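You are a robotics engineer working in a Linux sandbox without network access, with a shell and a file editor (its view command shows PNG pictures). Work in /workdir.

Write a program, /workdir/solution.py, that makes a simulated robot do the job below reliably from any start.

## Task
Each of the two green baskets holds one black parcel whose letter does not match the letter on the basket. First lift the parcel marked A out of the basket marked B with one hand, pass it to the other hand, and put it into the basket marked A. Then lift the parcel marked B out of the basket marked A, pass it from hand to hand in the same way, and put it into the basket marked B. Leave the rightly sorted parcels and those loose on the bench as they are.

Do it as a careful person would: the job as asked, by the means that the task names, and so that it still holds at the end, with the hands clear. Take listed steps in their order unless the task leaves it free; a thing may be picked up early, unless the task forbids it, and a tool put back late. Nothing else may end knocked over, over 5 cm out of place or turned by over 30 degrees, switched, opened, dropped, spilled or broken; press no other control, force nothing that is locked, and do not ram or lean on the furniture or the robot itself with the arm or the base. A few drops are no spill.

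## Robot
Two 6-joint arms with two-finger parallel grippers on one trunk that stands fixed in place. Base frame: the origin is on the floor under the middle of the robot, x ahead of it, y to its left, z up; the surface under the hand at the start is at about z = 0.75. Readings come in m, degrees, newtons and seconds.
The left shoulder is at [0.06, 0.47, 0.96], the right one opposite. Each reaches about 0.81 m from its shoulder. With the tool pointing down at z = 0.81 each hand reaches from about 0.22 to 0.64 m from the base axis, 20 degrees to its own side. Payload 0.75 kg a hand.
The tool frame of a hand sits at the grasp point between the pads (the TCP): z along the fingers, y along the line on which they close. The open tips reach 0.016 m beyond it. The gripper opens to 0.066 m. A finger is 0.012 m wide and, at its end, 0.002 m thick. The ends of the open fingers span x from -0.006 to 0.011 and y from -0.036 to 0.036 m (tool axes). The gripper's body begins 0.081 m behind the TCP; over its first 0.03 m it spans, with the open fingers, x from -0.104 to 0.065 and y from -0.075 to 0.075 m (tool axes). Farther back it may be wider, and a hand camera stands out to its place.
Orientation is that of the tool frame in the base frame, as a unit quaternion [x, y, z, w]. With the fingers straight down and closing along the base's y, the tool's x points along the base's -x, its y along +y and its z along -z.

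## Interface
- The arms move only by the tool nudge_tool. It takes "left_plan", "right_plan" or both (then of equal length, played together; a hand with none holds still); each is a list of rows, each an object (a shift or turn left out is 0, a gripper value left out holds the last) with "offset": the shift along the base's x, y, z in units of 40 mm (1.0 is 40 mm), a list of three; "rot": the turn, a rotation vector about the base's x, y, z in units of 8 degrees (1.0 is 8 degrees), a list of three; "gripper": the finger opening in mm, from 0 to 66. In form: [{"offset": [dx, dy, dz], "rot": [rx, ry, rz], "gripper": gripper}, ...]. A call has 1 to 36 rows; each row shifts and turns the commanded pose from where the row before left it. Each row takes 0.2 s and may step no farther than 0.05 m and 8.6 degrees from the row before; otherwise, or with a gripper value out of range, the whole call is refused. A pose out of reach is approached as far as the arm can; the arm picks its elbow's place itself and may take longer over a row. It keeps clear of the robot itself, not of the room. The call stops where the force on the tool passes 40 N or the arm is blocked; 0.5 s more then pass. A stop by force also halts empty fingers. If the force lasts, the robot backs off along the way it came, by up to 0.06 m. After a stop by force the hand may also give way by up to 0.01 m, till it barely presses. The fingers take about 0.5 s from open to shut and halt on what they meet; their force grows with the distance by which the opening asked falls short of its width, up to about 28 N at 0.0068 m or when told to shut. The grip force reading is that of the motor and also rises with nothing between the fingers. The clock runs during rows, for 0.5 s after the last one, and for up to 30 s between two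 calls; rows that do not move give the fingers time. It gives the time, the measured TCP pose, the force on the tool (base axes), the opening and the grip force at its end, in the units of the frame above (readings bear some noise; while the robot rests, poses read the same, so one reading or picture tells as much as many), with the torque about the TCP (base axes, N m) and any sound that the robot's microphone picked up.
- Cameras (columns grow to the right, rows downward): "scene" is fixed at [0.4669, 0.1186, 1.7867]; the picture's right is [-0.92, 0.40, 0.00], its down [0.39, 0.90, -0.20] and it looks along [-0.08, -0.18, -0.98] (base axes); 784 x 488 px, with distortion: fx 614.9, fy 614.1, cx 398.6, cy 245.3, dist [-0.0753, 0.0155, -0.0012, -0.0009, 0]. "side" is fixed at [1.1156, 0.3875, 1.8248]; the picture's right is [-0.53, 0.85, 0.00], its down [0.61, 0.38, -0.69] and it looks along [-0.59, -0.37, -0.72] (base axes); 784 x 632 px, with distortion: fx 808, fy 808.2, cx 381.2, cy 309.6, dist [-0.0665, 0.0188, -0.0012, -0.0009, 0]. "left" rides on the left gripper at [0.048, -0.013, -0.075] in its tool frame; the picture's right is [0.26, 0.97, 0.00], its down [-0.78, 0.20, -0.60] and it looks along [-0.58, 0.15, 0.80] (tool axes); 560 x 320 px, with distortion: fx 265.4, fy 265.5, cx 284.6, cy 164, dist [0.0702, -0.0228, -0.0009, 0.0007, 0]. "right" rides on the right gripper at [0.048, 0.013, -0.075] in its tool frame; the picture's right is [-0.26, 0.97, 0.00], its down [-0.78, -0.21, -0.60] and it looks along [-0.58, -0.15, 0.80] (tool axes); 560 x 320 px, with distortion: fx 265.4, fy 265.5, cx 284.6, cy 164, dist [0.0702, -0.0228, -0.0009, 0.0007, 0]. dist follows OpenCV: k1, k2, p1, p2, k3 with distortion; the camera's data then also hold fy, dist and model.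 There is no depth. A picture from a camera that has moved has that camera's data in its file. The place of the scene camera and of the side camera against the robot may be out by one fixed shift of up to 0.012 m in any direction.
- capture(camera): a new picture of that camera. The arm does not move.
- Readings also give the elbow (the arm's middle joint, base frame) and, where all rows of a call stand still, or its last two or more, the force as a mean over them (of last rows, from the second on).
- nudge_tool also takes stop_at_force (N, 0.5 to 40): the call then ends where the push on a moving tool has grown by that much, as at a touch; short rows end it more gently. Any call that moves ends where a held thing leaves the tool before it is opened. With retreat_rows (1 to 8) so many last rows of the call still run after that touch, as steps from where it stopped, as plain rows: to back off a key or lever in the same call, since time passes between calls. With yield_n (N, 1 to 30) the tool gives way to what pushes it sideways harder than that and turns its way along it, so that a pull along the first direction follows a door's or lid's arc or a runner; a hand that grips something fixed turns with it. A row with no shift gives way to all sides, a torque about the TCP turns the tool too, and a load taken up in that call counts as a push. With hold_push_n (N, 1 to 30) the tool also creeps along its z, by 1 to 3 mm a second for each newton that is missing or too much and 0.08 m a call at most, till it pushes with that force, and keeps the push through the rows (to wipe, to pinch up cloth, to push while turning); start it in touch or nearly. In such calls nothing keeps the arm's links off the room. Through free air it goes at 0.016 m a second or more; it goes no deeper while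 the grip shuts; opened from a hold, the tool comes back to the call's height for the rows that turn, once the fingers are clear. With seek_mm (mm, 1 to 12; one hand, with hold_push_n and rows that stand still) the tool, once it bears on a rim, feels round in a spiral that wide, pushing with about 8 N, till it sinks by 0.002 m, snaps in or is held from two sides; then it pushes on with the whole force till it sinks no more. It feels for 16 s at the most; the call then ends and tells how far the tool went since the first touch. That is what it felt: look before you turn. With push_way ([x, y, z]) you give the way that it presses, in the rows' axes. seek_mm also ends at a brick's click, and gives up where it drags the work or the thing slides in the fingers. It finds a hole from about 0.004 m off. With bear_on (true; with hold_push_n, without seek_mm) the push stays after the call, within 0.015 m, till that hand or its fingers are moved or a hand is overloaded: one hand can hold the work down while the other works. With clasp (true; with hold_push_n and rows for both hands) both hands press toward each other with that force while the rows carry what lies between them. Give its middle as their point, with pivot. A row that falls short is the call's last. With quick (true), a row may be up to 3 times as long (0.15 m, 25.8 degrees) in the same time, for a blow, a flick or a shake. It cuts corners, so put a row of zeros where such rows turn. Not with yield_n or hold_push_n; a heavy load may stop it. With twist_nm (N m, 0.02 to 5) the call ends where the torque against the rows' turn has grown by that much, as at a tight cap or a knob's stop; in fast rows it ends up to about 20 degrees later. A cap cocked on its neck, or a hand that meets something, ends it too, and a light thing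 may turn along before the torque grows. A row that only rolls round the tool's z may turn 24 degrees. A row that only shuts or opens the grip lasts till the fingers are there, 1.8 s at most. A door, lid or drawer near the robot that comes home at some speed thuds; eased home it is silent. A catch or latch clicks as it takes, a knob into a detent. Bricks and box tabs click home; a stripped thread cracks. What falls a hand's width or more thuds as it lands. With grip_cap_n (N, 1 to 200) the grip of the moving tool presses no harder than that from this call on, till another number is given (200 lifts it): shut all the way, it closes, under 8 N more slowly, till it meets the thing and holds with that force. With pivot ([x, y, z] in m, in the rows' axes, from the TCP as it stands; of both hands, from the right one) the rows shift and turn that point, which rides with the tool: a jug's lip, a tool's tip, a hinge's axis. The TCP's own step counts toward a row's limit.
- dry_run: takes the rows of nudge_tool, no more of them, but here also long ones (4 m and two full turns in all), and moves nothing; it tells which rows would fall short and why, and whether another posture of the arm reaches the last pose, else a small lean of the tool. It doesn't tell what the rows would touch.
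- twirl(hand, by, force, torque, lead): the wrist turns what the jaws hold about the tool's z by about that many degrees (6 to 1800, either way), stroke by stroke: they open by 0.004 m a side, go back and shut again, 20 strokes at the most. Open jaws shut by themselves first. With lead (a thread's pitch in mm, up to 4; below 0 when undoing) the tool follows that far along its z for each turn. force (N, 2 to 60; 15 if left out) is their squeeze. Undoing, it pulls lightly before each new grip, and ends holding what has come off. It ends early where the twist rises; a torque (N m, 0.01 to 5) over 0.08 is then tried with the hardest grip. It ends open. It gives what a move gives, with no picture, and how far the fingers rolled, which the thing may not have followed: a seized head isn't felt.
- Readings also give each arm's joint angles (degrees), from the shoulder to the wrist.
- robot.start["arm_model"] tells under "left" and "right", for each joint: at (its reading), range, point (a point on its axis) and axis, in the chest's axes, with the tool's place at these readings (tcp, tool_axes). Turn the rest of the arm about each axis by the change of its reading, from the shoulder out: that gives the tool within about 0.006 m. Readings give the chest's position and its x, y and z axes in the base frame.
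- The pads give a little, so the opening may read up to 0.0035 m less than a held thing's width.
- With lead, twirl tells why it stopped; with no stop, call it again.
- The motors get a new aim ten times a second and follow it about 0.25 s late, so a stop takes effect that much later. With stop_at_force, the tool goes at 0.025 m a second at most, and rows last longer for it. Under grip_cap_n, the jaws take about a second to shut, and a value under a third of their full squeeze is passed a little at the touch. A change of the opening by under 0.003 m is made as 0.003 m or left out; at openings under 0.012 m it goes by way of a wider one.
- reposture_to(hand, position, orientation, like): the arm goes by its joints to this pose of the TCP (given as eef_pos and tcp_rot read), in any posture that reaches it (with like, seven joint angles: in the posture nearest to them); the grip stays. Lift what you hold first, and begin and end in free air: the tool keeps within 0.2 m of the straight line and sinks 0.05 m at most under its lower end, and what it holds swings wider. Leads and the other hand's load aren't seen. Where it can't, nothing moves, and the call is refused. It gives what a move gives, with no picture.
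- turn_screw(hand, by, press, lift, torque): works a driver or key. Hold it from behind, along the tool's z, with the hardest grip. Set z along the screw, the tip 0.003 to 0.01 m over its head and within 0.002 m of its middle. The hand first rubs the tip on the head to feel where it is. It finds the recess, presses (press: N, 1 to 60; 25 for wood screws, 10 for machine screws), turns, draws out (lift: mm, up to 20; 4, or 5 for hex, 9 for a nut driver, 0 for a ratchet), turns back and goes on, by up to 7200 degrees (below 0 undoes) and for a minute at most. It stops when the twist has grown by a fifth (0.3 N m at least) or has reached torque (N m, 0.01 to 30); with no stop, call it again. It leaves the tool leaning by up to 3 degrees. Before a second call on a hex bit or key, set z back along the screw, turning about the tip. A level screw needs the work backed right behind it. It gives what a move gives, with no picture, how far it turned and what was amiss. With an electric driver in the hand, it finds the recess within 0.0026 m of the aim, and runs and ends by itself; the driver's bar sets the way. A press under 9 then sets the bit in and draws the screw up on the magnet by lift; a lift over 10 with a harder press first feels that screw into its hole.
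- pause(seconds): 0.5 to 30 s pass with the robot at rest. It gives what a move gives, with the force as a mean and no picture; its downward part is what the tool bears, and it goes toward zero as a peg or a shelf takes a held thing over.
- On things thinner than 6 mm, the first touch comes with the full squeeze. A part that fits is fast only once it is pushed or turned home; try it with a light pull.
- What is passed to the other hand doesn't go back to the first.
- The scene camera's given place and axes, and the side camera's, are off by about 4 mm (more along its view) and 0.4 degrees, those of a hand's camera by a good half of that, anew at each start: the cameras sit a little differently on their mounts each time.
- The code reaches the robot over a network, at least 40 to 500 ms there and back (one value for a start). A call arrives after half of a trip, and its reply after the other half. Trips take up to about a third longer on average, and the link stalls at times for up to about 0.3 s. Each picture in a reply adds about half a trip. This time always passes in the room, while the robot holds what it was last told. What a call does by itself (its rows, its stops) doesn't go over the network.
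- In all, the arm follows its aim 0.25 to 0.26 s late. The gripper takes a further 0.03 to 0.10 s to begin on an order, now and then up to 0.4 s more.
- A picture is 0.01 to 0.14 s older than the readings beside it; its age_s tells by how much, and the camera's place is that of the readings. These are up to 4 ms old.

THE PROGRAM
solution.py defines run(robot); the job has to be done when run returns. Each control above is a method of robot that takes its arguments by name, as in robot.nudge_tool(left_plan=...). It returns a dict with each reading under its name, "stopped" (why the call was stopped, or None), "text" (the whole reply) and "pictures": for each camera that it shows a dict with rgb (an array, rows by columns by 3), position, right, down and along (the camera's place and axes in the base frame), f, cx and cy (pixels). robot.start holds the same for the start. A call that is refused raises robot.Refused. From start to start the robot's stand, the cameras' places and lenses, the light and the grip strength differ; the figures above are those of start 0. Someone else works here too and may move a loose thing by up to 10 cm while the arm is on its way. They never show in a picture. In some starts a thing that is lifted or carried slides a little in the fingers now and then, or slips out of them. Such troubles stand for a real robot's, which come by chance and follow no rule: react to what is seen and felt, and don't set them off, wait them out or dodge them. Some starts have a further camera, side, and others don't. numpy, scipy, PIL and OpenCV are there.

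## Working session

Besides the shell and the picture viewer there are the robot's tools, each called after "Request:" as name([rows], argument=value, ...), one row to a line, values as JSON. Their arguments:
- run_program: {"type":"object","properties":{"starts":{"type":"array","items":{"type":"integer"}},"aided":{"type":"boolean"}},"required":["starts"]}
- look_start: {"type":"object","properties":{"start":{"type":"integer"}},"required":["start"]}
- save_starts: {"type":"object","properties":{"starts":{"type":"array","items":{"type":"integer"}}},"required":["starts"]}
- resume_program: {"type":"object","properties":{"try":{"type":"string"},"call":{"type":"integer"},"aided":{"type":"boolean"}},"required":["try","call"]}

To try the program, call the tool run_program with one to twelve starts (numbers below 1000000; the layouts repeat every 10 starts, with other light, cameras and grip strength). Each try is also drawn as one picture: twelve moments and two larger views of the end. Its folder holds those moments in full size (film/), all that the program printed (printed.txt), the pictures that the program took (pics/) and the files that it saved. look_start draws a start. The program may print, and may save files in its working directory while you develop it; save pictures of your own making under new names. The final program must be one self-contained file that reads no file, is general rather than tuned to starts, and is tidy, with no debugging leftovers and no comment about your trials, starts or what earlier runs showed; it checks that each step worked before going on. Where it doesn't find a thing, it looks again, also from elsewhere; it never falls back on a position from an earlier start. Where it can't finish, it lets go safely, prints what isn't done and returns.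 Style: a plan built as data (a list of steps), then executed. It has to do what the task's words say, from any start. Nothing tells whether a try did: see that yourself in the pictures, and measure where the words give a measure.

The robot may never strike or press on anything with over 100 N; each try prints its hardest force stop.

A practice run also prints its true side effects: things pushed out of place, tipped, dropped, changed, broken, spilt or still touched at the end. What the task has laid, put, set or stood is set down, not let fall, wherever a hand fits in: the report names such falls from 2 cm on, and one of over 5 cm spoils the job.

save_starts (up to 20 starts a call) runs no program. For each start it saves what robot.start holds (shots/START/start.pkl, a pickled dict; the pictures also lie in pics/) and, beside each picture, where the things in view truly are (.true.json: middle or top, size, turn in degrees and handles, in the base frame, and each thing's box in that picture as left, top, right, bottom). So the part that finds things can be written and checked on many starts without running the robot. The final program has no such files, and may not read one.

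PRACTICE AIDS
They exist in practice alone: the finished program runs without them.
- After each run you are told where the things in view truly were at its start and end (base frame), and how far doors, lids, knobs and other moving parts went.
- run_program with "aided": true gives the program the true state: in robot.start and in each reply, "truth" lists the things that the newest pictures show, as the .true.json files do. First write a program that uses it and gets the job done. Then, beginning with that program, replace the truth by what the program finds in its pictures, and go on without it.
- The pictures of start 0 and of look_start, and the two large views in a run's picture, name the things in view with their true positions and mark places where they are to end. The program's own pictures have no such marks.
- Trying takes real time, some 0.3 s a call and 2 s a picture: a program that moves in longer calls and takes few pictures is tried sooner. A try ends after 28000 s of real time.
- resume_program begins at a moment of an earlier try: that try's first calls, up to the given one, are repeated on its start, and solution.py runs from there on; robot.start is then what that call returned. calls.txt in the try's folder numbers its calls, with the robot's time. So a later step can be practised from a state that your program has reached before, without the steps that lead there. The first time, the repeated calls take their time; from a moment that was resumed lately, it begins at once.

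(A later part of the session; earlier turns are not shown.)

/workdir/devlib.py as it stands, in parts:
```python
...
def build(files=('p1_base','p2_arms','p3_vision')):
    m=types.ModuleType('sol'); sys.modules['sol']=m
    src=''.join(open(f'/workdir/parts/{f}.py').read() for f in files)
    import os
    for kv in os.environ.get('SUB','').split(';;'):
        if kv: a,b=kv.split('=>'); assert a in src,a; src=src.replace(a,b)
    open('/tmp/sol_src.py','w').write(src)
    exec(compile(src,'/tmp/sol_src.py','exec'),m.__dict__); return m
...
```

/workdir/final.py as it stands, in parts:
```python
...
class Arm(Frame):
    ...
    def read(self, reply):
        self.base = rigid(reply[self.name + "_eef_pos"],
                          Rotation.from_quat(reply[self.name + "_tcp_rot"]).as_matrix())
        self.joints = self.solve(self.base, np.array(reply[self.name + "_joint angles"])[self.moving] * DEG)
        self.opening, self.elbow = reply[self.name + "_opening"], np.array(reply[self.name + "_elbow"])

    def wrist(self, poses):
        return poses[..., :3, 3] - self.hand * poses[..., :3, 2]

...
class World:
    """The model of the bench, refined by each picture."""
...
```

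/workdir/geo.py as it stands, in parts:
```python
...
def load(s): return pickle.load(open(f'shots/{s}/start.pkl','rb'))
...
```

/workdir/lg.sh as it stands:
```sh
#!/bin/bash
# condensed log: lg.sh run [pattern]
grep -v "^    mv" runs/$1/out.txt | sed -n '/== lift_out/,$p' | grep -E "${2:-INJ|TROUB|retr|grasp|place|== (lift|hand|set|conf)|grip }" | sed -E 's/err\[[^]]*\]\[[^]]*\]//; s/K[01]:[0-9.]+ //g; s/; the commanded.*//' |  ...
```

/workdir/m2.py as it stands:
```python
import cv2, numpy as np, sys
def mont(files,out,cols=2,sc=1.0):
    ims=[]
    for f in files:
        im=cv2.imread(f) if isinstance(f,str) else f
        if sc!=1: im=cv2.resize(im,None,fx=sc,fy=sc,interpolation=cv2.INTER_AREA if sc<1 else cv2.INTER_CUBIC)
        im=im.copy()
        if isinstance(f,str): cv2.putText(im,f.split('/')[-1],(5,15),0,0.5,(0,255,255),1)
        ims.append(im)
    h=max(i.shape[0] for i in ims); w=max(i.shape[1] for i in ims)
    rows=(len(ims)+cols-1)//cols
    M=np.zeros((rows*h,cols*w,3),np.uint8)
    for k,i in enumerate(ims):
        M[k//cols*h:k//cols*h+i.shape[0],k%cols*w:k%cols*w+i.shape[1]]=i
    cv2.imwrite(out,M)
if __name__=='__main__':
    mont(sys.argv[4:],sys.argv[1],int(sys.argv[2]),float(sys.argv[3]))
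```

Request:
run_program(starts=[105,106,107,108], aided=true)

```text
start 105: the program ran to its end; ended at 437 s after 259 calls; force stops 0; side effects: none; picture: runs/015_start105/film.png
truly, at the start (base frame, m): 11 by 5 by 3 cm boxed parcel middle [0.37, -0.13, 0.77], turned -90.0 degrees; basket middle [0.43, 0.13, 0.799], turned -90.0 degrees; 11 by 5 by 4 cm bundled parcel middle [0.42, 0.11, 0.775], turned -90.0 degrees; basket middle [0.43, -0.151, 0.8], turned -90.0 degrees; 11 by 7 by 5 cm bundled parcel middle [0.321, 0.081, 0.778], turned -91.0 degrees; parcel scale tare button middle [0.314, 0.305, 0.769], slid to -0.0 (shut 0.0, open 0.002); 13 by 7 by 5 cm bundled parcel middle [0.5, -0.192, 0.778], turned -92.0 degrees; 8 by 6 by 3 cm boxed parcel middle [0.525, 0.185, 0.767], turned -90.0 degrees; parcel scale middle [0.4, 0.36, 0.759], turned -90.0 degrees
truly, at the end (base frame, m): 11 by 5 by 3 cm boxed parcel middle [0.52, 0.085, 0.77], turned -89.0 degrees; basket middle [0.43, 0.13, 0.799], turned -90.0 degrees; 11 by 5 by 4 cm bundled parcel middle [0.38, -0.135, 0.775], turned 179.0 degrees; basket middle [0.43, -0.154, 0.8], turned -90.0 degrees; parcel scale middle [0.4, 0.36, 0.759], turned -90.0 degrees; unsealed soft mailer middle [0.37, 0.618, 0.765], turned -90.0 degrees; parcel scale tare button middle [0.314, 0.305, 0.769], slid to -0.0 (shut 0.0, open 0.002); 13 by 6 by 4 cm bundled parcel middle [0.526, -0.391, 0.772], turned -62.0 degrees; label printer print key middle [0.602, 0.6, 0.833], slid to -0.0 (shut 0.0, open 0.002); 10 by 8 by 4 cm soft parcel middle [0.6, -0.543, 0.768], turned -55.0 degrees; label printer power key middle [0.602, 0.68, 0.833], slid to -0.0 (shut 0.0, open 0.002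); 11 by 7 by 3 cm soft parcel middle [0.632, -0.364, 0.763], turned -133.0 degrees; 13 by 7 by 5 cm bundled parcel middle [0.504, -0.193, 0.778], turned -91.0 degrees; 9 by 7 by 4 cm soft parcel middle [0.681, -0.48, 0.783], turned -23.0 degrees; 8 by 6 by 3 cm boxed parcel middle [0.525, 0.185, 0.767], turned -90.0 degrees; 9 by 9 by 4 cm bundled parcel middle [0.648, -0.625, 0.776], turned -13.0 degrees
truly, parts that move: parcel scale tare button slides from 0 (shut) to 2 (open) mm: -0 at the start, -0 to -0 on the way, -0 at the end; label printer print key slides from 0 (shut) to 2 (open) mm: -0 at the start, -0 to -0 on the way, -0 at the end; label printer power key slides from 0 (shut) to 2 (open) mm: -0 at the start, -0 to -0 on the way, -0 at the end; label printer lid turns from 0 (shut) to 105 (open) degrees: -0 at the start, -0 to -0 on the way, -0 at the end
set_down A: injected: the held thing left the tool
lift_out A: the parcel can't be found
lift_out A: the parcel can't be found
lift_out A: the parcel can't be found
lift_out A: the parcel can't be found
lift_out A: the parcel can't be found
lift_out A: the parcel can't be found
set_down B: injected: the held thing left the tool
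Both parcels lie in their baskets.

start 106: the program ran to its end; ended at 358 s after 183 calls; force stops 0; side effects: parcel was dropped, not set down; 11 by 5 by 3 cm boxed parcel was let fall 9 cm into its place; picture: runs/015_start106/film.png
truly, at the start (base frame, m): 11 by 5 by 3 cm boxed parcel middle [0.42, -0.13, 0.77], turned -90.0 degrees; basket middle [0.48, 0.13, 0.799], turned -90.0 degrees; 11 by 5 by 4 cm bundled parcel middle [0.47, 0.11, 0.775], turned -90.0 degrees; basket middle [0.48, -0.151, 0.8], turned -90.0 degrees; 11 by 7 by 5 cm bundled parcel middle [0.371, 0.081, 0.778], turned -91.0 degrees; parcel scale tare button middle [0.364, 0.305, 0.769], slid to -0.0 (shut 0.0, open 0.002); 8 by 6 by 3 cm boxed parcel middle [0.575, 0.185, 0.767], turned -90.0 degrees; parcel scale middle [0.45, 0.36, 0.759], turned -90.0 degrees; 13 by 7 by 5 cm bundled parcel middle [0.55, -0.192, 0.778], turned -92.0 degrees
truly, at the end (base frame, m): 11 by 5 by 3 cm boxed parcel middle [0.56, 0.09, 0.777], turned 124.0 degrees; basket middle [0.48, 0.13, 0.799], turned -90.0 degrees; 11 by 5 by 4 cm bundled parcel middle [0.429, -0.116, 0.775], turned -25.0 degrees; basket middle [0.48, -0.151, 0.8], turned -90.0 degrees; parcel scale middle [0.45, 0.36, 0.759], turned -90.0 degrees; unsealed soft mailer middle [0.42, 0.618, 0.765], turned -90.0 degrees; parcel scale tare button middle [0.364, 0.305, 0.769], slid to -0.0 (shut 0.0, open 0.002); 13 by 6 by 4 cm bundled parcel middle [0.576, -0.391, 0.772], turned -62.0 degrees; label printer print key middle [0.652, 0.6, 0.833], slid to -0.0 (shut 0.0, open 0.002); 10 by 8 by 4 cm soft parcel middle [0.65, -0.543, 0.768], turned -55.0 degrees; label printer power key middle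 [0.652, 0.68, 0.833], slid to -0.0 (shut 0.0, open 0.002); 13 by 7 by 5 cm bundled parcel middle [0.55, -0.192, 0.778], turned -92.0 degrees; 11 by 7 by 3 cm soft parcel middle [0.682, -0.364, 0.763], turned -133.0 degrees; 8 by 6 by 3 cm boxed parcel middle [0.584, 0.193, 0.767], turned -85.0 degrees; 9 by 7 by 4 cm soft parcel middle [0.731, -0.48, 0.783], turned -23.0 degrees
truly, parts that move: parcel scale tare button slides from 0 (shut) to 2 (open) mm: -0 at the start, -0 to -0 on the way, -0 at the end; label printer print key slides from 0 (shut) to 2 (open) mm: -0 at the start, -0 to -0 on the way, -0 at the end; label printer power key slides from 0 (shut) to 2 (open) mm: -0 at the start, -0 to -0 on the way, -0 at the end
set_down A: injected: the held thing left the tool
set_down B: injected: the held thing left the tool
Both parcels lie in their baskets.

start 107: the program ran to its end; ended at 312 s after 182 calls; force stops 5, the hardest at 40 N; side effects: parcel was dropped, not set down; 11 by 5 by 3 cm boxed parcel was let fall 14 cm into its place; picture: runs/015_start107/film.png
truly, at the start (base frame, m): 11 by 5 by 3 cm boxed parcel middle [0.42, -0.18, 0.77], turned -90.0 degrees; basket middle [0.48, 0.08, 0.799], turned -90.0 degrees; 11 by 5 by 4 cm bundled parcel middle [0.47, 0.06, 0.775], turned -90.0 degrees; basket middle [0.48, -0.201, 0.8], turned -90.0 degrees; 11 by 7 by 5 cm bundled parcel middle [0.371, 0.031, 0.778], turned -91.0 degrees; parcel scale tare button middle [0.364, 0.255, 0.769], slid to -0.0 (shut 0.0, open 0.002); parcel scale middle [0.45, 0.31, 0.759], turned -90.0 degrees; 13 by 7 by 5 cm bundled parcel middle [0.55, -0.242, 0.778], turned -92.0 degrees; 8 by 6 by 3 cm boxed parcel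 middle [0.575, 0.135, 0.767], turned -90.0 degrees
truly, at the end (base frame, m): 11 by 5 by 3 cm boxed parcel middle [0.564, 0.048, 0.77], turned -1.0 degrees; basket middle [0.481, 0.079, 0.799], turned -90.0 degrees; 11 by 5 by 4 cm bundled parcel middle [0.433, -0.192, 0.775], turned 177.0 degrees; basket middle [0.48, -0.201, 0.8], turned -90.0 degrees; unsealed soft mailer middle [0.42, 0.568, 0.765], turned -90.0 degrees; parcel scale middle [0.45, 0.31, 0.759], turned -90.0 degrees; 13 by 6 by 4 cm bundled parcel middle [0.576, -0.441, 0.772], turned -62.0 degrees; parcel scale tare button middle [0.364, 0.255, 0.769], slid to -0.0 (shut 0.0, open 0.002); label printer print key middle [0.652, 0.55, 0.833], slid to -0.0 (shut 0.0, open 0.002); label printer power key middle [0.652, 0.63, 0.833], slid to -0.0 (shut 0.0, open 0.002); 13 by 7 by 5 cm bundled parcel middle [0.555, -0.243, 0.778], turned -95.0 degrees; 10 by 8 by 4 cm soft parcel middle [0.65, -0.593, 0.768], turned -55.0 degrees; 11 by 7 by 3 cm soft parcel middle [0.682, -0.414, 0.763], turned -133.0 degrees; label printer middle [0.717, 0.59, 0.791], turned -90.0 degrees
truly, parts that move: parcel scale tare button slides from 0 (shut) to 2 (open) mm: -0 at the start, -0 to -0 on the way, -0 at the end; label printer print key slides from 0 (shut) to 2 (open) mm: -0 at the start, -0 to -0 on the way, -0 at the end; label printer power key slides from 0 (shut) to 2 (open) mm: -0 at the start, -0 to -0 on the way, -0 at the end
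set_down A: injected: the held thing left the tool
set_down A: stopped in row 22 (left hand): the force on the tool passed its limit at 40 N (the readings are from after the stop); the commanded pose is now the measured one
set_down A: stopped in row 1 (left hand): the force on the tool passed its limit at 40 N (the readings are from after the stop); the commanded pose is now the measured one
set_down A: stopped in row 2 (left hand): the force on the tool passed its limit at 40 N (the readings are from after the stop); the commanded pose is now the measured one
set_down A: stopped in row 5 (left hand): the force on the tool passed its limit at 40 N (the readings are from after the stop); the commanded pose is now the measured one
set_down A: stopped in row 1 (left hand): the force on the tool passed its limit at 40 N (the readings are from after the stop); the commanded pose is now the measured one
set_down B: injected: the held thing left the tool
Both parcels lie in their baskets.

start 108: the program ran to its end; ended at 394 s after 220 calls; force stops 0; side effects: none; picture: runs/015_start108/film.png
truly, at the start (base frame, m): 11 by 5 by 3 cm boxed parcel middle [0.37, -0.13, 0.77], turned -90.0 degrees; basket middle [0.43, 0.13, 0.799], turned -90.0 degrees; 11 by 5 by 4 cm bundled parcel middle [0.42, 0.11, 0.775], turned -90.0 degrees; basket middle [0.43, -0.151, 0.8], turned -90.0 degrees; 11 by 7 by 5 cm bundled parcel middle [0.321, 0.081, 0.778], turned -91.0 degrees; 13 by 7 by 5 cm bundled parcel middle [0.5, -0.192, 0.778], turned -92.0 degrees; parcel scale tare button middle [0.314, 0.305, 0.769], slid to -0.0 (shut 0.0, open 0.002); 8 by 6 by 3 cm boxed parcel middle [0.525, 0.185, 0.767], turned -90.0 degrees; 13 by 6 by 4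 cm bundled parcel middle [0.526, -0.391, 0.772], turned -62.0 degrees; parcel scale middle [0.4, 0.36, 0.759], turned -90.0 degrees
truly, at the end (base frame, m): 11 by 5 by 3 cm boxed parcel middle [0.519, 0.099, 0.77], turned -1.0 degrees; basket middle [0.439, 0.129, 0.799], turned -90.0 degrees; 11 by 5 by 4 cm bundled parcel middle [0.366, -0.116, 0.775], turned 129.0 degrees; basket middle [0.43, -0.148, 0.8], turned -91.0 degrees; parcel scale middle [0.4, 0.36, 0.759], turned -90.0 degrees; parcel scale tare button middle [0.314, 0.305, 0.769], slid to -0.0 (shut 0.0, open 0.002); 13 by 6 by 4 cm bundled parcel middle [0.526, -0.391, 0.772], turned -62.0 degrees; 10 by 8 by 4 cm soft parcel middle [0.6, -0.543, 0.768], turned -55.0 degrees; 11 by 7 by 3 cm soft parcel middle [0.632, -0.364, 0.763], turned -133.0 degrees; 9 by 7 by 4 cm soft parcel middle [0.681, -0.48, 0.783], turned -23.0 degrees; 13 by 7 by 5 cm bundled parcel middle [0.521, -0.188, 0.778], turned -111.0 degrees; 9 by 9 by 4 cm bundled parcel middle [0.648, -0.625, 0.776], turned -13.0 degrees; 8 by 6 by 3 cm boxed parcel middle [0.534, 0.185, 0.767], turned -90.0 degrees; 15 by 10 by 3 cm soft parcel middle [0.698, -0.554, 0.765], turned -80.0 degrees
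truly, parts that move: parcel scale tare button slides from 0 (shut) to 2 (open) mm: -0 at the start, -0 to -0 on the way, -0 at the end; label printer print key slides from 0 (shut) to 2 (open) mm: -0 at the start, -0 to -0 on the way, -0 at the end; label printer power key slides from 0 (shut) to 2 (open) mm: -0 at the start, -0 to -0 on the way, -0 at the end; label printer lid turns from 0 (shut) to 105 (open) degrees: -0 at the start, -0 to -0 on the way, -0 at the end
lift_out A: stopped in row 6 (right hand): the held thing left the tool; the commanded pose is now the measured one
set_down A: injected: the held thing left the tool
set_down B: injected: the held thing left the tool
Both parcels lie in their baskets.
```

```bash
cd /workdir && ./lg.sh 015_start105 'INJ|TROUB|retr|grasp|place|== (lift|hand|set|conf)|grip |likel' | head -70; echo; ./lg.sh 015_start107 'INJ|TROUB|retr|grasp|place|== (lift|hand|set|conf)|grip |likel|look' | sed -n 8,60p
```

```text
== lift_out call 19 t=32
  grasp right cost 0.22 tcp [ 371 -163  783] rel [-33   0  26] z [ 0.08 -0.   -1.  ] open 66
  grip right 0 -> 46.3
== hand_over call 30 t=53
  grip left 0 -> 46.1
== set_down call 46 t=71
  place cost 1.48 at [ 76 -43] ang [82.4 -8.9 16. ] grip [33 23] 33.6
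  INJECT drop at [0.418 0.01  0.921] [('11 by 5 by 3', [0.383, -0.174, 0.77], 57.0, 0), ('11 by 5 by 4', [0.42, 0.11, 0.775], -90.0, 0)]
  TROUBLE set_down injected: the held thing left the tool
== lift_out call 51 t=84
  likeliest [ 575 -156  853]
  likeliest [ 575 -156  853]
  likeliest [ 575 -156  853]
  likeliest [ 575 -156  853]
  retrieve p104 -> False at [419 -23 774] x [1. 0. 0.] z [0. 0. 1.] size [108  45  35] [(array([ 383, -174,  770]), 57.0, 0), (array([420, 110, 775]), -90.0, 0)]
  TROUBLE find_again the parcel can't be found
  TROUBLE lift_out the parcel can't be found
== lift_out call 62 t=102
  likeliest [ 574 -158  853]
  likeliest [ 574 -153  853]
  likeliest [ 569 -148  848]
  likeliest [ 569 -153  848]
  retrieve p104 -> False at [419 -23 774] x [1. 0. 0.] z [0. 0. 1.] size [109  45  35] [(array([ 383, -174,  770]), 57.0, 0), (array([420, 110, 775]), -90.0, 0)]
  TROUBLE find_again the parcel can't be found
  TROUBLE lift_out the parcel can't be found
== lift_out call 73 t=124
  likeliest [ 573 -153  853]
  likeliest [ 573 -153  853]
  likeliest [ 573 -153  853]
  likeliest [ 573 -148  853]
  retrieve p104 -> False at [419 -23 774] x [1. 0. 0.] z [0. 0. 1.] size [109  45  35] [(array([ 383, -174,  770]), 57.0, 0), (array([420, 110, 775]), -90.0, 0)]
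  TROUBLE find_again the parcel can't be found
  TROUBLE lift_out the parcel can't be found
== lift_out call 84 t=142
  likeliest [ 573 -158  853]
  likeliest [ 573 -158  858]
  likeliest [ 573 -153  853]
  likeliest [ 573 -153  853]
  retrieve p104 -> False at [419 -23 774] x [1. 0. 0.] z [0. 0. 1.] size [109  45  35] [(array([ 383, -174,  770]), 57.0, 0), (array([420, 110, 775]), -90.0, 0)]
  TROUBLE find_again the parcel can't be found
  TROUBLE lift_out the parcel can't be found
== lift_out call 95 t=160
  likeliest [ 572 -158  853]
  likeliest [ 572 -158  858]
  likeliest [ 572 -153  853]
  likeliest [ 572 -153  853]
  retrieve p104 -> False at [419 -23 774] x [1. 0. 0.] z [0. 0. 1.] size [109  45  35] [(array([ 383, -174,  770]), 57.0, 0), (array([420, 110, 775]), -90.0, 0)]
  TROUBLE find_again the parcel can't be found
  TROUBLE lift_out the parcel can't be found
== lift_out call 106 t=178
  likeliest [ 572 -158  853]
  likeliest [ 572 -153  853]
  likeliest [ 567 -148  848]
  likeliest [ 567 -148  848]
  retrieve p104 -> False at [419 -23 774] x [1. 0. 0.] z [0. 0. 1.] size [109  45  35] [(array([ 383, -174,  770]), 57.0, 0), (array([420, 110, 775]), -90.0, 0)]
  TROUBLE find_again the parcel can't be found
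  TROUBLE lift_out the parcel can't be found
== lift_out call 117 t=199
  likeliest [576 112 848]
  likeliest [ 396 -148  788]
  likeliest [ 396 -148  783]
  likeliest [ 391 -153  783]
  retrieve p104 -> True at [ 380 -173  776] x [0.55 0.84 0.  ] z [-0. -0.  1.] size [109  40  40] [(array([ 383, -174,  770]), 57.0, 0), (array([420, 110, 775]), -90.0, 0)]
  grasp left cost 16.15 tcp [ 405 -136  789] rel [41  0 33] z [-0.22 -0.4  -0.89] open 62
  grasp right cost 0.35 tcp [ 400 -144  783] rel [32  0 27] z [-0.06  0.   -1.  ] open 66
  grip right 0 -> 46.1
== hand_over call 142 t=247
  grip left 0 -> 46.8
== set_down call 158 t=270
  place cost 1.01 at [ 87 -46] ang [88.  -8.8 11.9] grip [34 26] 31.7

  look 38 left  p132:0.97 p112:1.00  | p112 d[0 4 4] yaw-1 tilt2/4 sz[109  46  34]
  look 40 left  p132:0.95 p112:1.00  | p112 d[1 4 4] yaw-1 tilt3/4 sz[109  46  34]
  look 42 left  p132:0.94 p112:1.00  | p112 d[1 4 3] yaw-1 tilt4/4 sz[109  46  33]
  grip left 0 -> 45.6
== set_down call 48 t=73
  place cost 1.81 at [ 83 -44] ang [ 86.9 -10.2  15.8] grip [32 24] 37.8
  INJECT drop at [0.557 0.062 0.94 ] [('11 by 5 by 3', [0.551, 0.037, 0.77], -93.0, 0), ('11 by 5 by 4', [0.47, 0.06, 0.775], -90.0, 0)]
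  TROUBLE set_down injected: the held thing left the tool
== lift_out call 53 t=86
  look 54 scene  p132:1.00 p108:1.00 p104:1.00 p72:0.91  | p104 d[2 1 1] yaw0 tilt0/0 sz[106  49  38]
  look 55 side  p132:1.00 p104:1.00 p72:0.89  | p104 d[2 1 1] yaw0 tilt0/0 sz[106  49  38]
  likeliest [549  59 778]
  look 57 left  p108:1.00 p104:0.98 p72:0.82  | p104 d[1 0 1] yaw0 tilt0/0 sz[106  49  38]
  likeliest [549  59 778]
  look 59 left  p104:0.92 p72:0.91  | p104 d[1 0 1] yaw0 tilt0/0 sz[106  49  39]
  likeliest [549  44 788]
  look 61 left  p108:1.00 p104:0.96 p72:0.80  | p104 d[1 0 1] yaw0 tilt0/0 sz[106  49  39]
  likeliest [549  44 788]
  retrieve p112 -> True at [552  38 774] x [-0.03 -1.    0.  ] z [-0.07  0.    1.  ] size [109  40  40] [(array([551,  37, 770]), -93.0, 0), (array([470,  60, 775]), -90.0, 0)]
  look 63 left  p104:0.97 p112:0.98  | p104 d[1 0 1] yaw0 tilt0/0 sz[106  49  39] | p112 d[ 0 -1  2] yaw1 tilt1/0 sz[109  46  33]
  look 65 left  p108:0.72 p104:1.00 p72:0.98 p112:1.00  | p104 d[1 1 1] yaw1 tilt0/0 sz[106  49  38] | p112 d[1 1 5] yaw1 tilt2/0 sz[110  45  34]
  grasp left cost 1.69 tcp [553  76 791] rel [-39   0  32] z [ 0.21  0.17 -0.96] open 64
  look 71 left  p104:1.00 p72:0.93 p112:0.96  | p104 d[-3  0  1] yaw2 tilt0/0 sz[106  45  37] | p112 d[0 1 6] yaw1 tilt2/0 sz[110  45  34]
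  look 74 left  p72:0.86 p112:1.00  | p112 d[0 1 6] yaw1 tilt3/0 sz[110  45  34]
  grip left 0 -> 47.0
== hand_over call 78 t=135
== set_down call 78 t=135
  place cost 0.68 at [ 80 -31] ang [ 0.4 -7.3  0. ] grip [-40  32] -12.6
  TROUBLE set_down stopped in row 22 (left hand): the force on the tool passed its limit at 40 N (the readings are from after the stop)
== set_down call 82 t=145
  place cost 0.95 at [ 68 -44] ang [268.1   9.5   4.4] grip [-40  32] -12.6
  TROUBLE set_down stopped in row 1 (left hand): the force on the tool passed its limit at 40 N (the readings are from after the stop)
== set_down call 86 t=153
  place cost 0.58 at [ 80 -25] ang [-0.1 -3.9  0.2] grip [-40  32] -12.6
  TROUBLE set_down stopped in row 2 (left hand): the force on the tool passed its limit at 40 N (the readings are from after the stop)
== set_down call 88 t=156
  place cost 0.58 at [ 79 -26] ang [ 0.6 -4.4  0.2] grip [-40  32] -12.6
  TROUBLE set_down stopped in row 5 (left hand): the force on the tool passed its limit at 40 N (the readings are from after the stop)
  TROUBLE recover stopped in row 1 (left hand): the force on the tool passed its limit at 40 N (the readings are from after the stop)
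== set_down call 95 t=168
  place cost 0.65 at [ 80 -27] ang [ 0.8 -6.5  1.4] grip [-40  32] -12.6
  look 99 left  p132:0.93 p108:1.00 p72:1.00 
  look 100 scene  p132:1.00 p108:1.00 
  place cost 0.58 at [ 81 -30] ang [ 0.2 -3.4  0.2] grip [-42  34] -17.9
  look 102 left  p108:0.93 p72:0.92 p104:1.00  | p104 d[-3  2  1] yaw2 tilt0/0 sz[106  45  37]
  look 103 scene  p132:1.00 p108:1.00 p72:1.00 
  place cost 0.66 at [ 81 -29] ang [-0.4 -3.3  1. ] grip [-42  34] -20.0
== confirm call 109 t=189
  look 111 scene  p132:1.00 p108:1.00 p104:1.00 p72:1.00 p112:1.00  | p104 d[0 1 0] yaw1 tilt0/0 sz[107  48  35] | p112 d[-1  1  4] yaw-0 tilt0/0 sz[109  45  33]
== lift_out call 111 t=195
  grasp left cost 0.55 tcp [470 101 785] rel [40  0 27] z [-0.1  -0.   -0.99] open 66
  look 116 left  p108:1.00 p104:1.00 p72:0.78  | p104 d[0 1 0] yaw1 tilt0/0 sz[107  48  35]
  look 118 left  p108:0.95 p104:1.00  | p104 d[0 1 0] yaw0 tilt0/0 sz[108  48  35]
```

```bash
cd /workdir && ls runs/015_start105/o0[56]* && python m2.py view/a.png 3 1 runs/015_start105/o05[2-9]* runs/015_start105/o06[0-3]* && ls runs/015_start107/film | head -20 && python - <<'EOF'
import pickle,numpy as np
L=pickle.load(open('/workdir/runs/015_start107/log.pkl','rb'))
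for i in range(76,100):
    n,kw,r=L[i]
    if n=='capture': continue
    print(i,[(k[:5],len(v)) for k,v in kw.items()],r['left_eef_pos'],r['left_tcp_rot'],r['left_joint angles'],r['left_force'],r['left_opening'],r['right_eef_pos'],(r['stopped'] or '')[:30])
EOF
```

```text
runs/015_start105/o052_scene.jpg
runs/015_start105/o053_side.jpg
runs/015_start105/o055_right.jpg
runs/015_start105/o057_right.jpg
runs/015_start105/o059_right.jpg
runs/015_start105/o063_scene.jpg
runs/015_start105/o064_side.jpg
runs/015_start105/o066_right.jpg
runs/015_start105/o068_right.jpg
00_0s.png
01_19s.png
02_45s.png
03_62s.png
04_85s.png
05_111s.png
06_133s.png
07_174s.png
08_195s.png
09_245s.png
10_292s.png
11_312s.png
76 [('left_', 3)] [0.5533, 0.0785, 0.791] [-0.68, 0.719, -0.141, -0.018] [36.9, 58.7, 0.0, 47.2, 5.6, 58.5, 121.3] [-24.1, 16.8, 1.9] 0.0659 [0.3607, -0.4697, 1.0245] 
77 [('left_', 3)] [0.5538, 0.0783, 0.7907] [-0.679, 0.72, -0.141, -0.019] [36.9, 58.9, 0.0, 47.0, 5.6, 58.6, 121.3] [-8.6, 6.6, 3.0] 0.047 [0.3607, -0.4697, 1.0245] 
78 [('left_', 9)] [0.5549, 0.0786, 0.9212] [-0.68, 0.72, -0.136, -0.019] [36.9, 55.4, 0.0, 28.4, 4.8, 81.1, 123.5] [-24.5, 18.2, -4.7] 0.047 [0.3607, -0.4697, 1.0245] 
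79 [('left_', 36)] [0.5343, 0.0632, 0.8931] [0.377, 0.919, -0.039, 0.104] [40.4, 55.5, 0.0, 33.2, 0.5, 78.6, -4.3] [-9.8, 7.3, -1.8] 0.0465 [0.3609, -0.4698, 1.0249] stopped in row 22 (left hand):
80 [('left_', 3)] [0.526, 0.0715, 0.9405] [0.375, 0.921, -0.037, 0.097] [40.4, 52.9, 0.0, 29.0, 0.4, 86.3, -3.9] [1.2, 0.7, -8.3] 0.0465 [0.3609, -0.4698, 1.0249] 
81 [('left_', 1)] [0.5246, 0.072, 0.9492] [0.377, 0.919, -0.04, 0.105] [40.4, 50.7, 0.0, 31.7, 0.7, 84.8, -4.2] [22.3, -18.5, -0.5] 0.0465 [0.3609, -0.4698, 1.0249] 
82 [('left_', 1)] [0.5248, 0.0721, 0.9492] [0.377, 0.92, -0.039, 0.105] [40.4, 50.7, 0.0, 31.7, 0.6, 84.8, -4.2] [22.5, -18.9, 0.9] 0.0465 [0.3609, -0.4698, 1.0249] 
83 [('left_', 21)] [0.5346, 0.0812, 0.9266] [-0.672, 0.737, -0.075, 0.013] [39.4, 62.1, 0.0, 13.3, -0.2, 95.8, 124.0] [-3.9, 2.2, 1.8] 0.0465 [0.3609, -0.4698, 1.0249] 
84 [('left_', 1)] [0.5389, 0.0762, 0.9232] [-0.69, 0.716, -0.109, 0.0] [38.9, 54.4, 0.0, 29.5, 1.5, 83.7, 126.7] [27.0, -22.8, 1.8] 0.0465 [0.3609, -0.4698, 1.0249] 
85 [('left_', 1)] [0.5381, 0.0776, 0.9245] [-0.69, 0.715, -0.108, 0.001] [38.9, 53.9, 0.0, 30.1, 1.5, 83.7, 126.7] [-22.2, 18.5, -7.0] 0.0465 [0.3609, -0.4698, 1.0249] stopped in row 1 (left hand): 
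86 [('left_', 1)] [0.5375, 0.0783, 0.9177] [-0.691, 0.716, -0.103, 0.0] [38.9, 54.1, 0.0, 31.1, 1.6, 83.1, 126.7] [24.9, -19.4, 1.9] 0.0465 [0.3609, -0.4698, 1.0249] 
87 [('left_', 36)] [0.5364, 0.0787, 0.9189] [-0.672, 0.733, -0.103, 0.002] [38.9, 53.7, 0.0, 31.6, 1.6, 83.0, 123.8] [-24.6, 20.7, -6.0] 0.0465 [0.3609, -0.4698, 1.0249] stopped in row 2 (left hand): 
88 [('left_', 1)] [0.5346, 0.0804, 0.9209] [-0.674, 0.732, -0.097, 0.0] [38.9, 53.7, 0.0, 31.0, 1.6, 84.2, 124.1] [13.2, -11.4, -1.1] 0.0465 [0.3609, -0.4698, 1.0249] 
89 [('left_', 36)] [0.5294, 0.0698, 0.9202] [0.211, 0.974, -0.045, 0.067] [40.1, 62.1, 0.0, 14.4, 1.0, 94.3, 15.8] [-7.3, 6.7, 1.3] 0.0456 [0.3609, -0.4698, 1.0249] 
90 [('left_', 5)] [0.528, 0.068, 0.9203] [0.223, 0.972, -0.044, 0.067] [40.4, 63.5, 0.0, 11.6, 1.0, 95.7, 14.7] [0.6, -0.1, 0.9] 0.0456 [0.3609, -0.4698, 1.0249] 
91 [('left_', 24)] [0.5177, 0.074, 0.8767] [0.364, 0.93, -0.019, 0.048] [40.8, 57.5, 0.0, 31.6, 0.2, 85.1, -2.0] [8.0, -6.6, 2.2] 0.0456 [0.3609, -0.4698, 1.0249] stopped in row 5 (left hand): 
92 [('left_', 3)] [0.5063, 0.0844, 0.93] [0.364, 0.931, -0.016, 0.041] [40.8, 52.7, 0.0, 30.6, 0.2, 91.7, -2.0] [1.4, -0.1, -8.7] 0.0456 [0.3609, -0.4698, 1.0249] 
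93 [('left_', 1)] [0.5069, 0.0835, 0.9397] [0.364, 0.93, -0.019, 0.049] [40.8, 51.7, 0.0, 30.7, 0.2, 91.5, -2.0] [29.7, -25.8, 4.0] 0.0456 [0.3609, -0.4698, 1.0249] 
94 [('left_', 1)] [0.5061, 0.0838, 0.9418] [0.364, 0.93, -0.021, 0.049] [40.8, 51.6, 0.0, 30.6, 0.4, 91.8, -2.0] [-20.7, 16.9, -7.3] 0.0456 [0.3609, -0.4698, 1.0249] stopped in row 1 (left hand): 
95 [('left_', 1)] [0.5053, 0.0854, 0.9338] [0.364, 0.93, -0.016, 0.042] [40.8, 51.7, 0.0, 31.8, 0.2, 91.3, -2.0] [28.7, -25.6, 3.3] 0.0456 [0.3609, -0.4698, 1.0249] 
96 [('left_', 21)] [0.5159, 0.0629, 0.9157] [0.987, 0.149, 0.041, 0.047] [41.9, 63.5, 0.0, 12.5, -0.3, 96.8, -121.1] [-1.5, 1.8, 0.9] 0.0456 [0.3609, -0.4698, 1.0249] 
97 [('left_', 3)] [0.5244, 0.0542, 0.9293] [0.992, 0.013, 0.103, 0.07] [42.6, 53.4, 0.0, 30.5, -2.4, 81.9, -135.9] [23.7, -21.3, 0.4] 0.0456 [0.3609, -0.4698, 1.0249] 
98 [('left_', 1)] [0.5181, 0.0582, 0.9157] [0.994, 0.01, 0.091, 0.051] [42.9, 53.3, 0.0, 32.9, -3.0, 82.1, -135.8] [29.0, -26.0, 0.9] 0.0456 [0.3609, -0.4698, 1.0249] 
```

View /workdir/view/a.png

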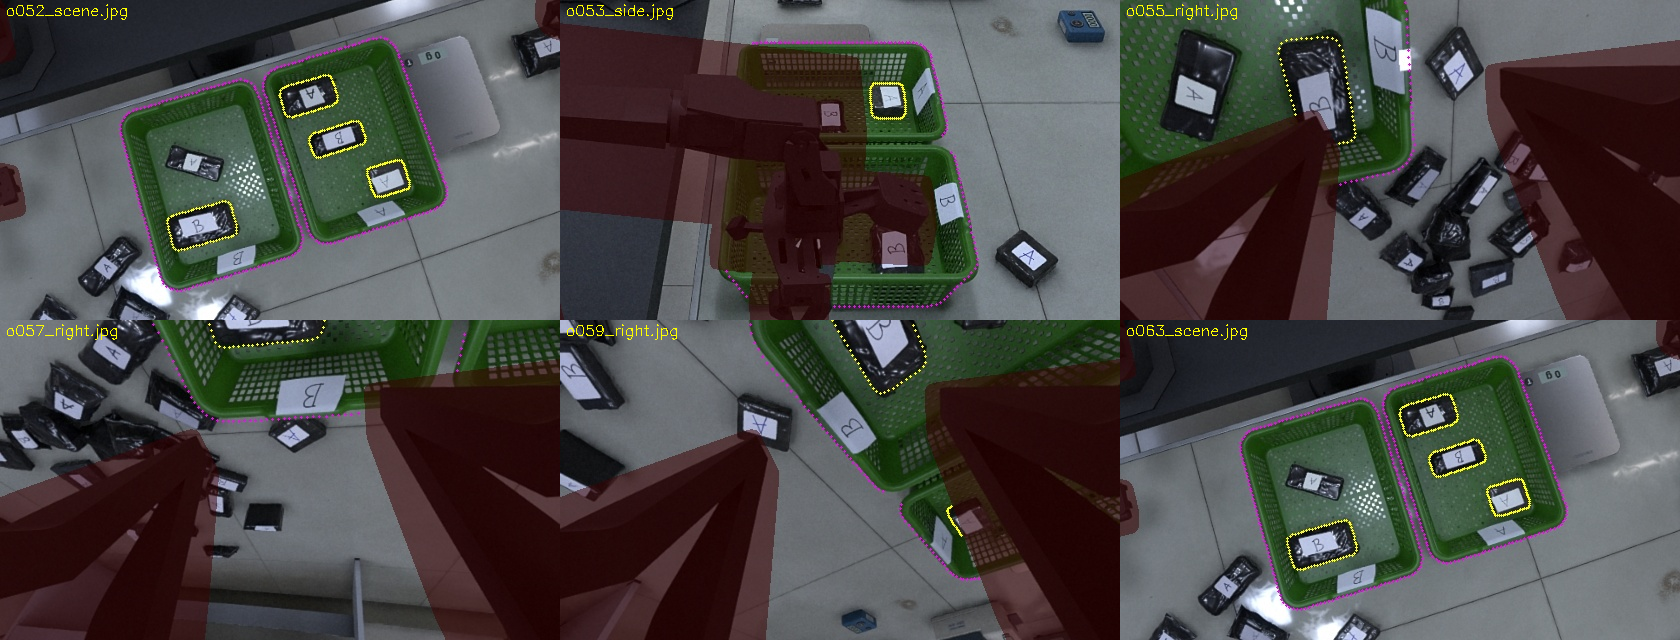

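View /workdir/runs/015_start107/film.png

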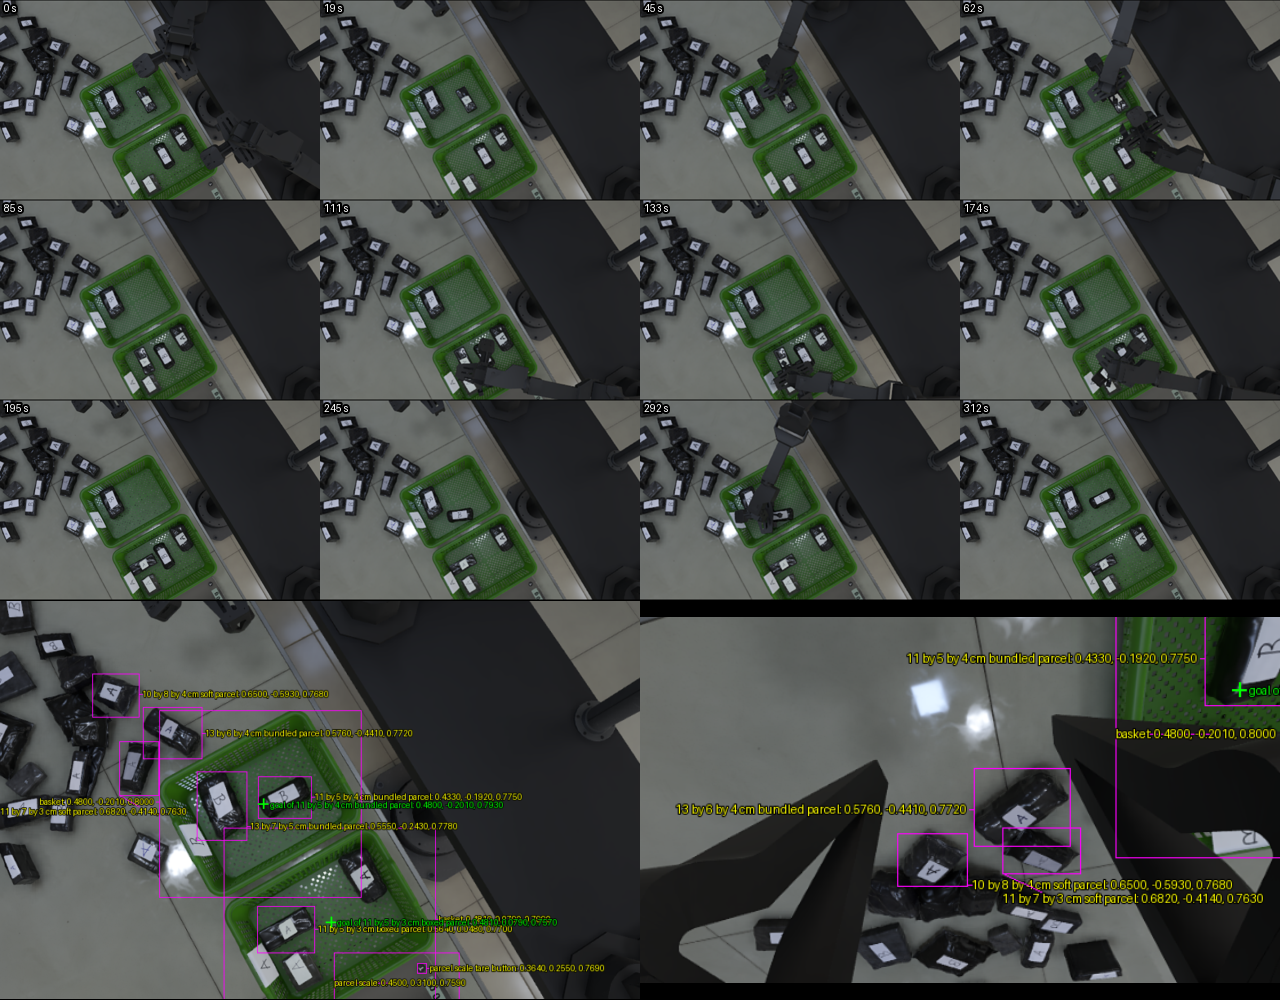

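```bash
cd /workdir && cat > t_force.py <<'EOF'
from devlib import *
import glob
S=build(('p1_base','p2_arms','p3_vision'))
rows=[]
for f in sorted(glob.glob('runs/01*')):
    L=pickle.load(open(f+'/log.pkl','rb')); w=S.World(L[0][2])
    for i,(n,kw,r) in enumerate(L):
        if n!='nudge_tool': continue
        for a in w.arms:
            if a.name+'_plan' in kw:
                a.read(r); span=np.linalg.norm(a.wrist(a.base)-a.shoulder)
                rows.append((span,r[a.name+'_joint angles'][3],np.linalg.norm(r[a.name+'_force']),a.base[2,3],int(f[5:8]),int(f.split('start')[1]),i))
R=np.array(rows); print(a.upper,a.fore,a.hand)
for lo in np.r_[0.3,0.4,0.45,0.5,0.52,0.54,np.arange(0.55,0.61,0.005)]:
    hi=lo+(0.1 if lo<.35 else .05 if lo<.49 else .02 if lo<.53 else .01 if lo<.545 else .005)
    m=(R[:,0]>=lo)&(R[:,0]<hi)
    if m.any(): print(f'{lo:.3f} n={m.sum():4d} elbow {R[m,1].mean():5.1f} force med {np.median(R[m,2]):.0f} p90 {np.percentile(R[m,2],90):.0f} max {R[m,2].max():.0f}  nominal n={(m&(R[:,4]<=12)).sum()} max {R[m&(R[:,4]<=12),2].max(initial=0):.0f}')
m=(R[:,2]>27)&(R[:,4]<=12); print(np.round(R[m],3))
EOF
python t_force.py
```

```text
0.3058194575060947 0.2999654040020082 0.19981061032930555
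0.300 n= 157 elbow 109.3 force med 9 p90 15 max 18  nominal n=63 max 16
0.400 n= 565 elbow 105.1 force med 12 p90 15 max 19  nominal n=162 max 19
0.450 n= 462 elbow  86.9 force med 10 p90 19 max 25  nominal n=134 max 25
0.500 n= 294 elbow  76.4 force med 16 p90 22 max 25  nominal n=110 max 25
0.520 n= 413 elbow  68.6 force med 19 p90 24 max 28  nominal n=153 max 26
0.540 n= 286 elbow  63.2 force med 20 p90 24 max 29  nominal n=127 max 29
0.550 n= 111 elbow  59.6 force med 21 p90 27 max 30  nominal n=48 max 30
0.555 n= 122 elbow  57.3 force med 21 p90 27 max 31  nominal n=66 max 31
0.560 n= 170 elbow  54.8 force med 22 p90 28 max 32  nominal n=62 max 31
0.565 n= 145 elbow  52.1 force med 25 p90 29 max 33  nominal n=51 max 33
0.570 n= 167 elbow  49.4 force med 21 p90 29 max 35  nominal n=48 max 34
0.575 n=  97 elbow  46.4 force med 25 p90 31 max 36  nominal n=20 max 31
0.580 n=  42 elbow  43.4 force med 28 p90 31 max 38  nominal n=13 max 32
0.585 n=  30 elbow  39.7 force med 24 p90 32 max 33  nominal n=3 max 32
0.590 n=  43 elbow  34.5 force med 32 p90 35 max 40  nominal n=5 max 37
0.595 n=  66 elbow  30.6 force med 32 p90 38 max 41  nominal n=2 max 35
0.600 n=  10 elbow  22.0 force med 12 p90 28 max 29  nominal n=0 max 0
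0.605 n=  12 elbow  14.1 force med 4 p90 10 max 14  nominal n=0 max 0
[[  0.569  51.4    27.782   0.94   10.      0.     10.   ]
 [  0.595  32.5    31.398   0.916  10.      0.     62.   ]
 [  0.583  43.     31.258   0.936  10.      1.     18.   ]
 [  0.566  53.2    30.205   0.953  10.      1.     20.   ]
 [  0.57   51.3    27.828   0.887  10.      1.     22.   ]
 [  0.561  55.7    27.103   0.931  10.      1.     47.   ]
 [  0.567  52.5    27.133   0.92   10.      1.     48.   ]
 [  0.591  37.2    33.252   0.94   10.      1.     52.   ]
 [  0.573  49.6    28.505   0.91   10.      1.     66.   ]
 [  0.544  63.6    28.533   0.92   10.      1.     78.   ]
 [  0.579  45.4    30.579   0.949  11.      3.      7.   ]
 [  0.58   44.5    28.246   0.946  11.      3.     14.   ]
 [  0.57   50.6    29.907   0.951  11.      3.     18.   ]
 [  0.556  58.2    28.153   0.924  11.      3.     88.   ]
 [  0.586  40.3    31.864   0.927  11.      3.     91.   ]
 [  0.564  53.7    31.041   0.87   11.      3.     94.   ]
 [  0.579  45.7    30.2     0.948  11.      5.     52.   ]
 [  0.544  63.3    27.257   0.892  11.      5.     55.   ]
 [  0.563  54.7    29.048   0.958  11.      6.     20.   ]
 [  0.579  45.3    27.676   0.911  11.      6.     94.   ]
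 [  0.558  57.1    30.142   0.958  12.     10.     18.   ]
 [  0.558  57.     27.517   0.938  12.     10.     49.   ]
 [  0.571  50.7    27.363   0.917  12.     10.     90.   ]
 [  0.567  52.9    27.384   0.88   12.     10.     99.   ]
 [  0.563  54.5    27.242   0.942  12.     11.      7.   ]
 [  0.582  43.8    28.292   0.931  12.     11.     16.   ]
 [  0.569  51.3    32.605   0.955  12.     11.     18.   ]
 [  0.592  35.4    34.568   0.931  12.     11.     49.   ]
 [  0.582  43.7    31.144   0.882  12.     11.     55.   ]
 [  0.573  49.2    27.815   0.782  12.     11.     61.   ]
 [  0.554  59.1    29.637   0.92   12.     11.     80.   ]
 [  0.572  49.9    29.387   0.934  12.     11.     96.   ]
 [  0.563  54.9    27.843   0.944  12.     12.     16.   ]
 [  0.581  44.4    28.72    0.943  12.     13.      7.   ]
 [  0.569  51.6    29.626   0.935  12.     13.      9.   ]
 [  0.582  43.7    31.656   0.95   12.     13.     16.   ]
 [  0.56   56.2    30.509   0.966  12.     13.     18.   ]
 [  0.559  56.5    30.158   0.966  12.     13.     20.   ]
 [  0.58   44.6    28.569   0.933  12.     13.     47.   ]
 [  0.581  43.9    31.53    0.934  12.     13.     91.   ]
 [  0.578  46.     29.704   0.954  12.      4.      7.   ]
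 [  0.572  49.9    27.369   0.932  12.      4.     12.   ]
 [  0.569  51.5    31.974   0.953  12.      4.     18.   ]
 [  0.574  48.7    29.921   0.819  12.      4.     57.   ]
 [  0.576  47.6    27.63    0.911  12.      4.     65.   ]
 [  0.571  50.2    30.786   0.922  12.      4.     66.   ]
 [  0.553  59.5    27.866   0.921  12.      4.     79.   ]
 [  0.553  59.7    27.799   0.922  12.      4.     92.   ]
 [  0.578  46.     30.587   0.934  12.      4.     94.   ]
 [  0.554  59.3    28.709   0.879  12.      4.     98.   ]
 [  0.555  58.4    28.343   0.79   12.      4.    104.   ]
 [  0.572  49.8    28.062   0.942  12.      7.     16.   ]
 [  0.564  53.9    30.041   0.941  12.      7.     18.   ]
 [  0.583  42.8    32.035   0.935  12.      7.     54.   ]
 [  0.568  52.1    27.086   0.916  12.      7.     70.   ]
 [  0.554  58.8    30.44    0.922  12.      7.     82.   ]
 [  0.582  44.     29.674   0.936  12.      7.     97.   ]
 [  0.568  52.1    28.093   0.792  12.      7.    106.   ]
 [  0.569  51.1    27.343   0.98   12.      9.      5.   ]
 [  0.574  48.5    27.364   0.945  12.      9.      7.   ]
 [  0.573  49.2    30.231   0.943  12.      9.     18.   ]
 [  0.573  49.2    29.585   0.943  12.      9.     20.   ]
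 [  0.552  60.     28.311   0.924  12.      9.     21.   ]
 [  0.566  53.1    27.858   0.929  12.      9.     48.   ]
 [  0.56   56.     28.356   0.93   12.      9.     89.   ]
 [  0.598  30.     34.536   0.943  12.      9.     92.   ]
 [  0.592  36.4    36.77    0.936  12.      9.     93.   ]
 [  0.57   50.4    33.942   0.885  12.      9.     97.   ]
 [  0.571  50.     32.004   0.791  12.      9.    103.   ]]
```

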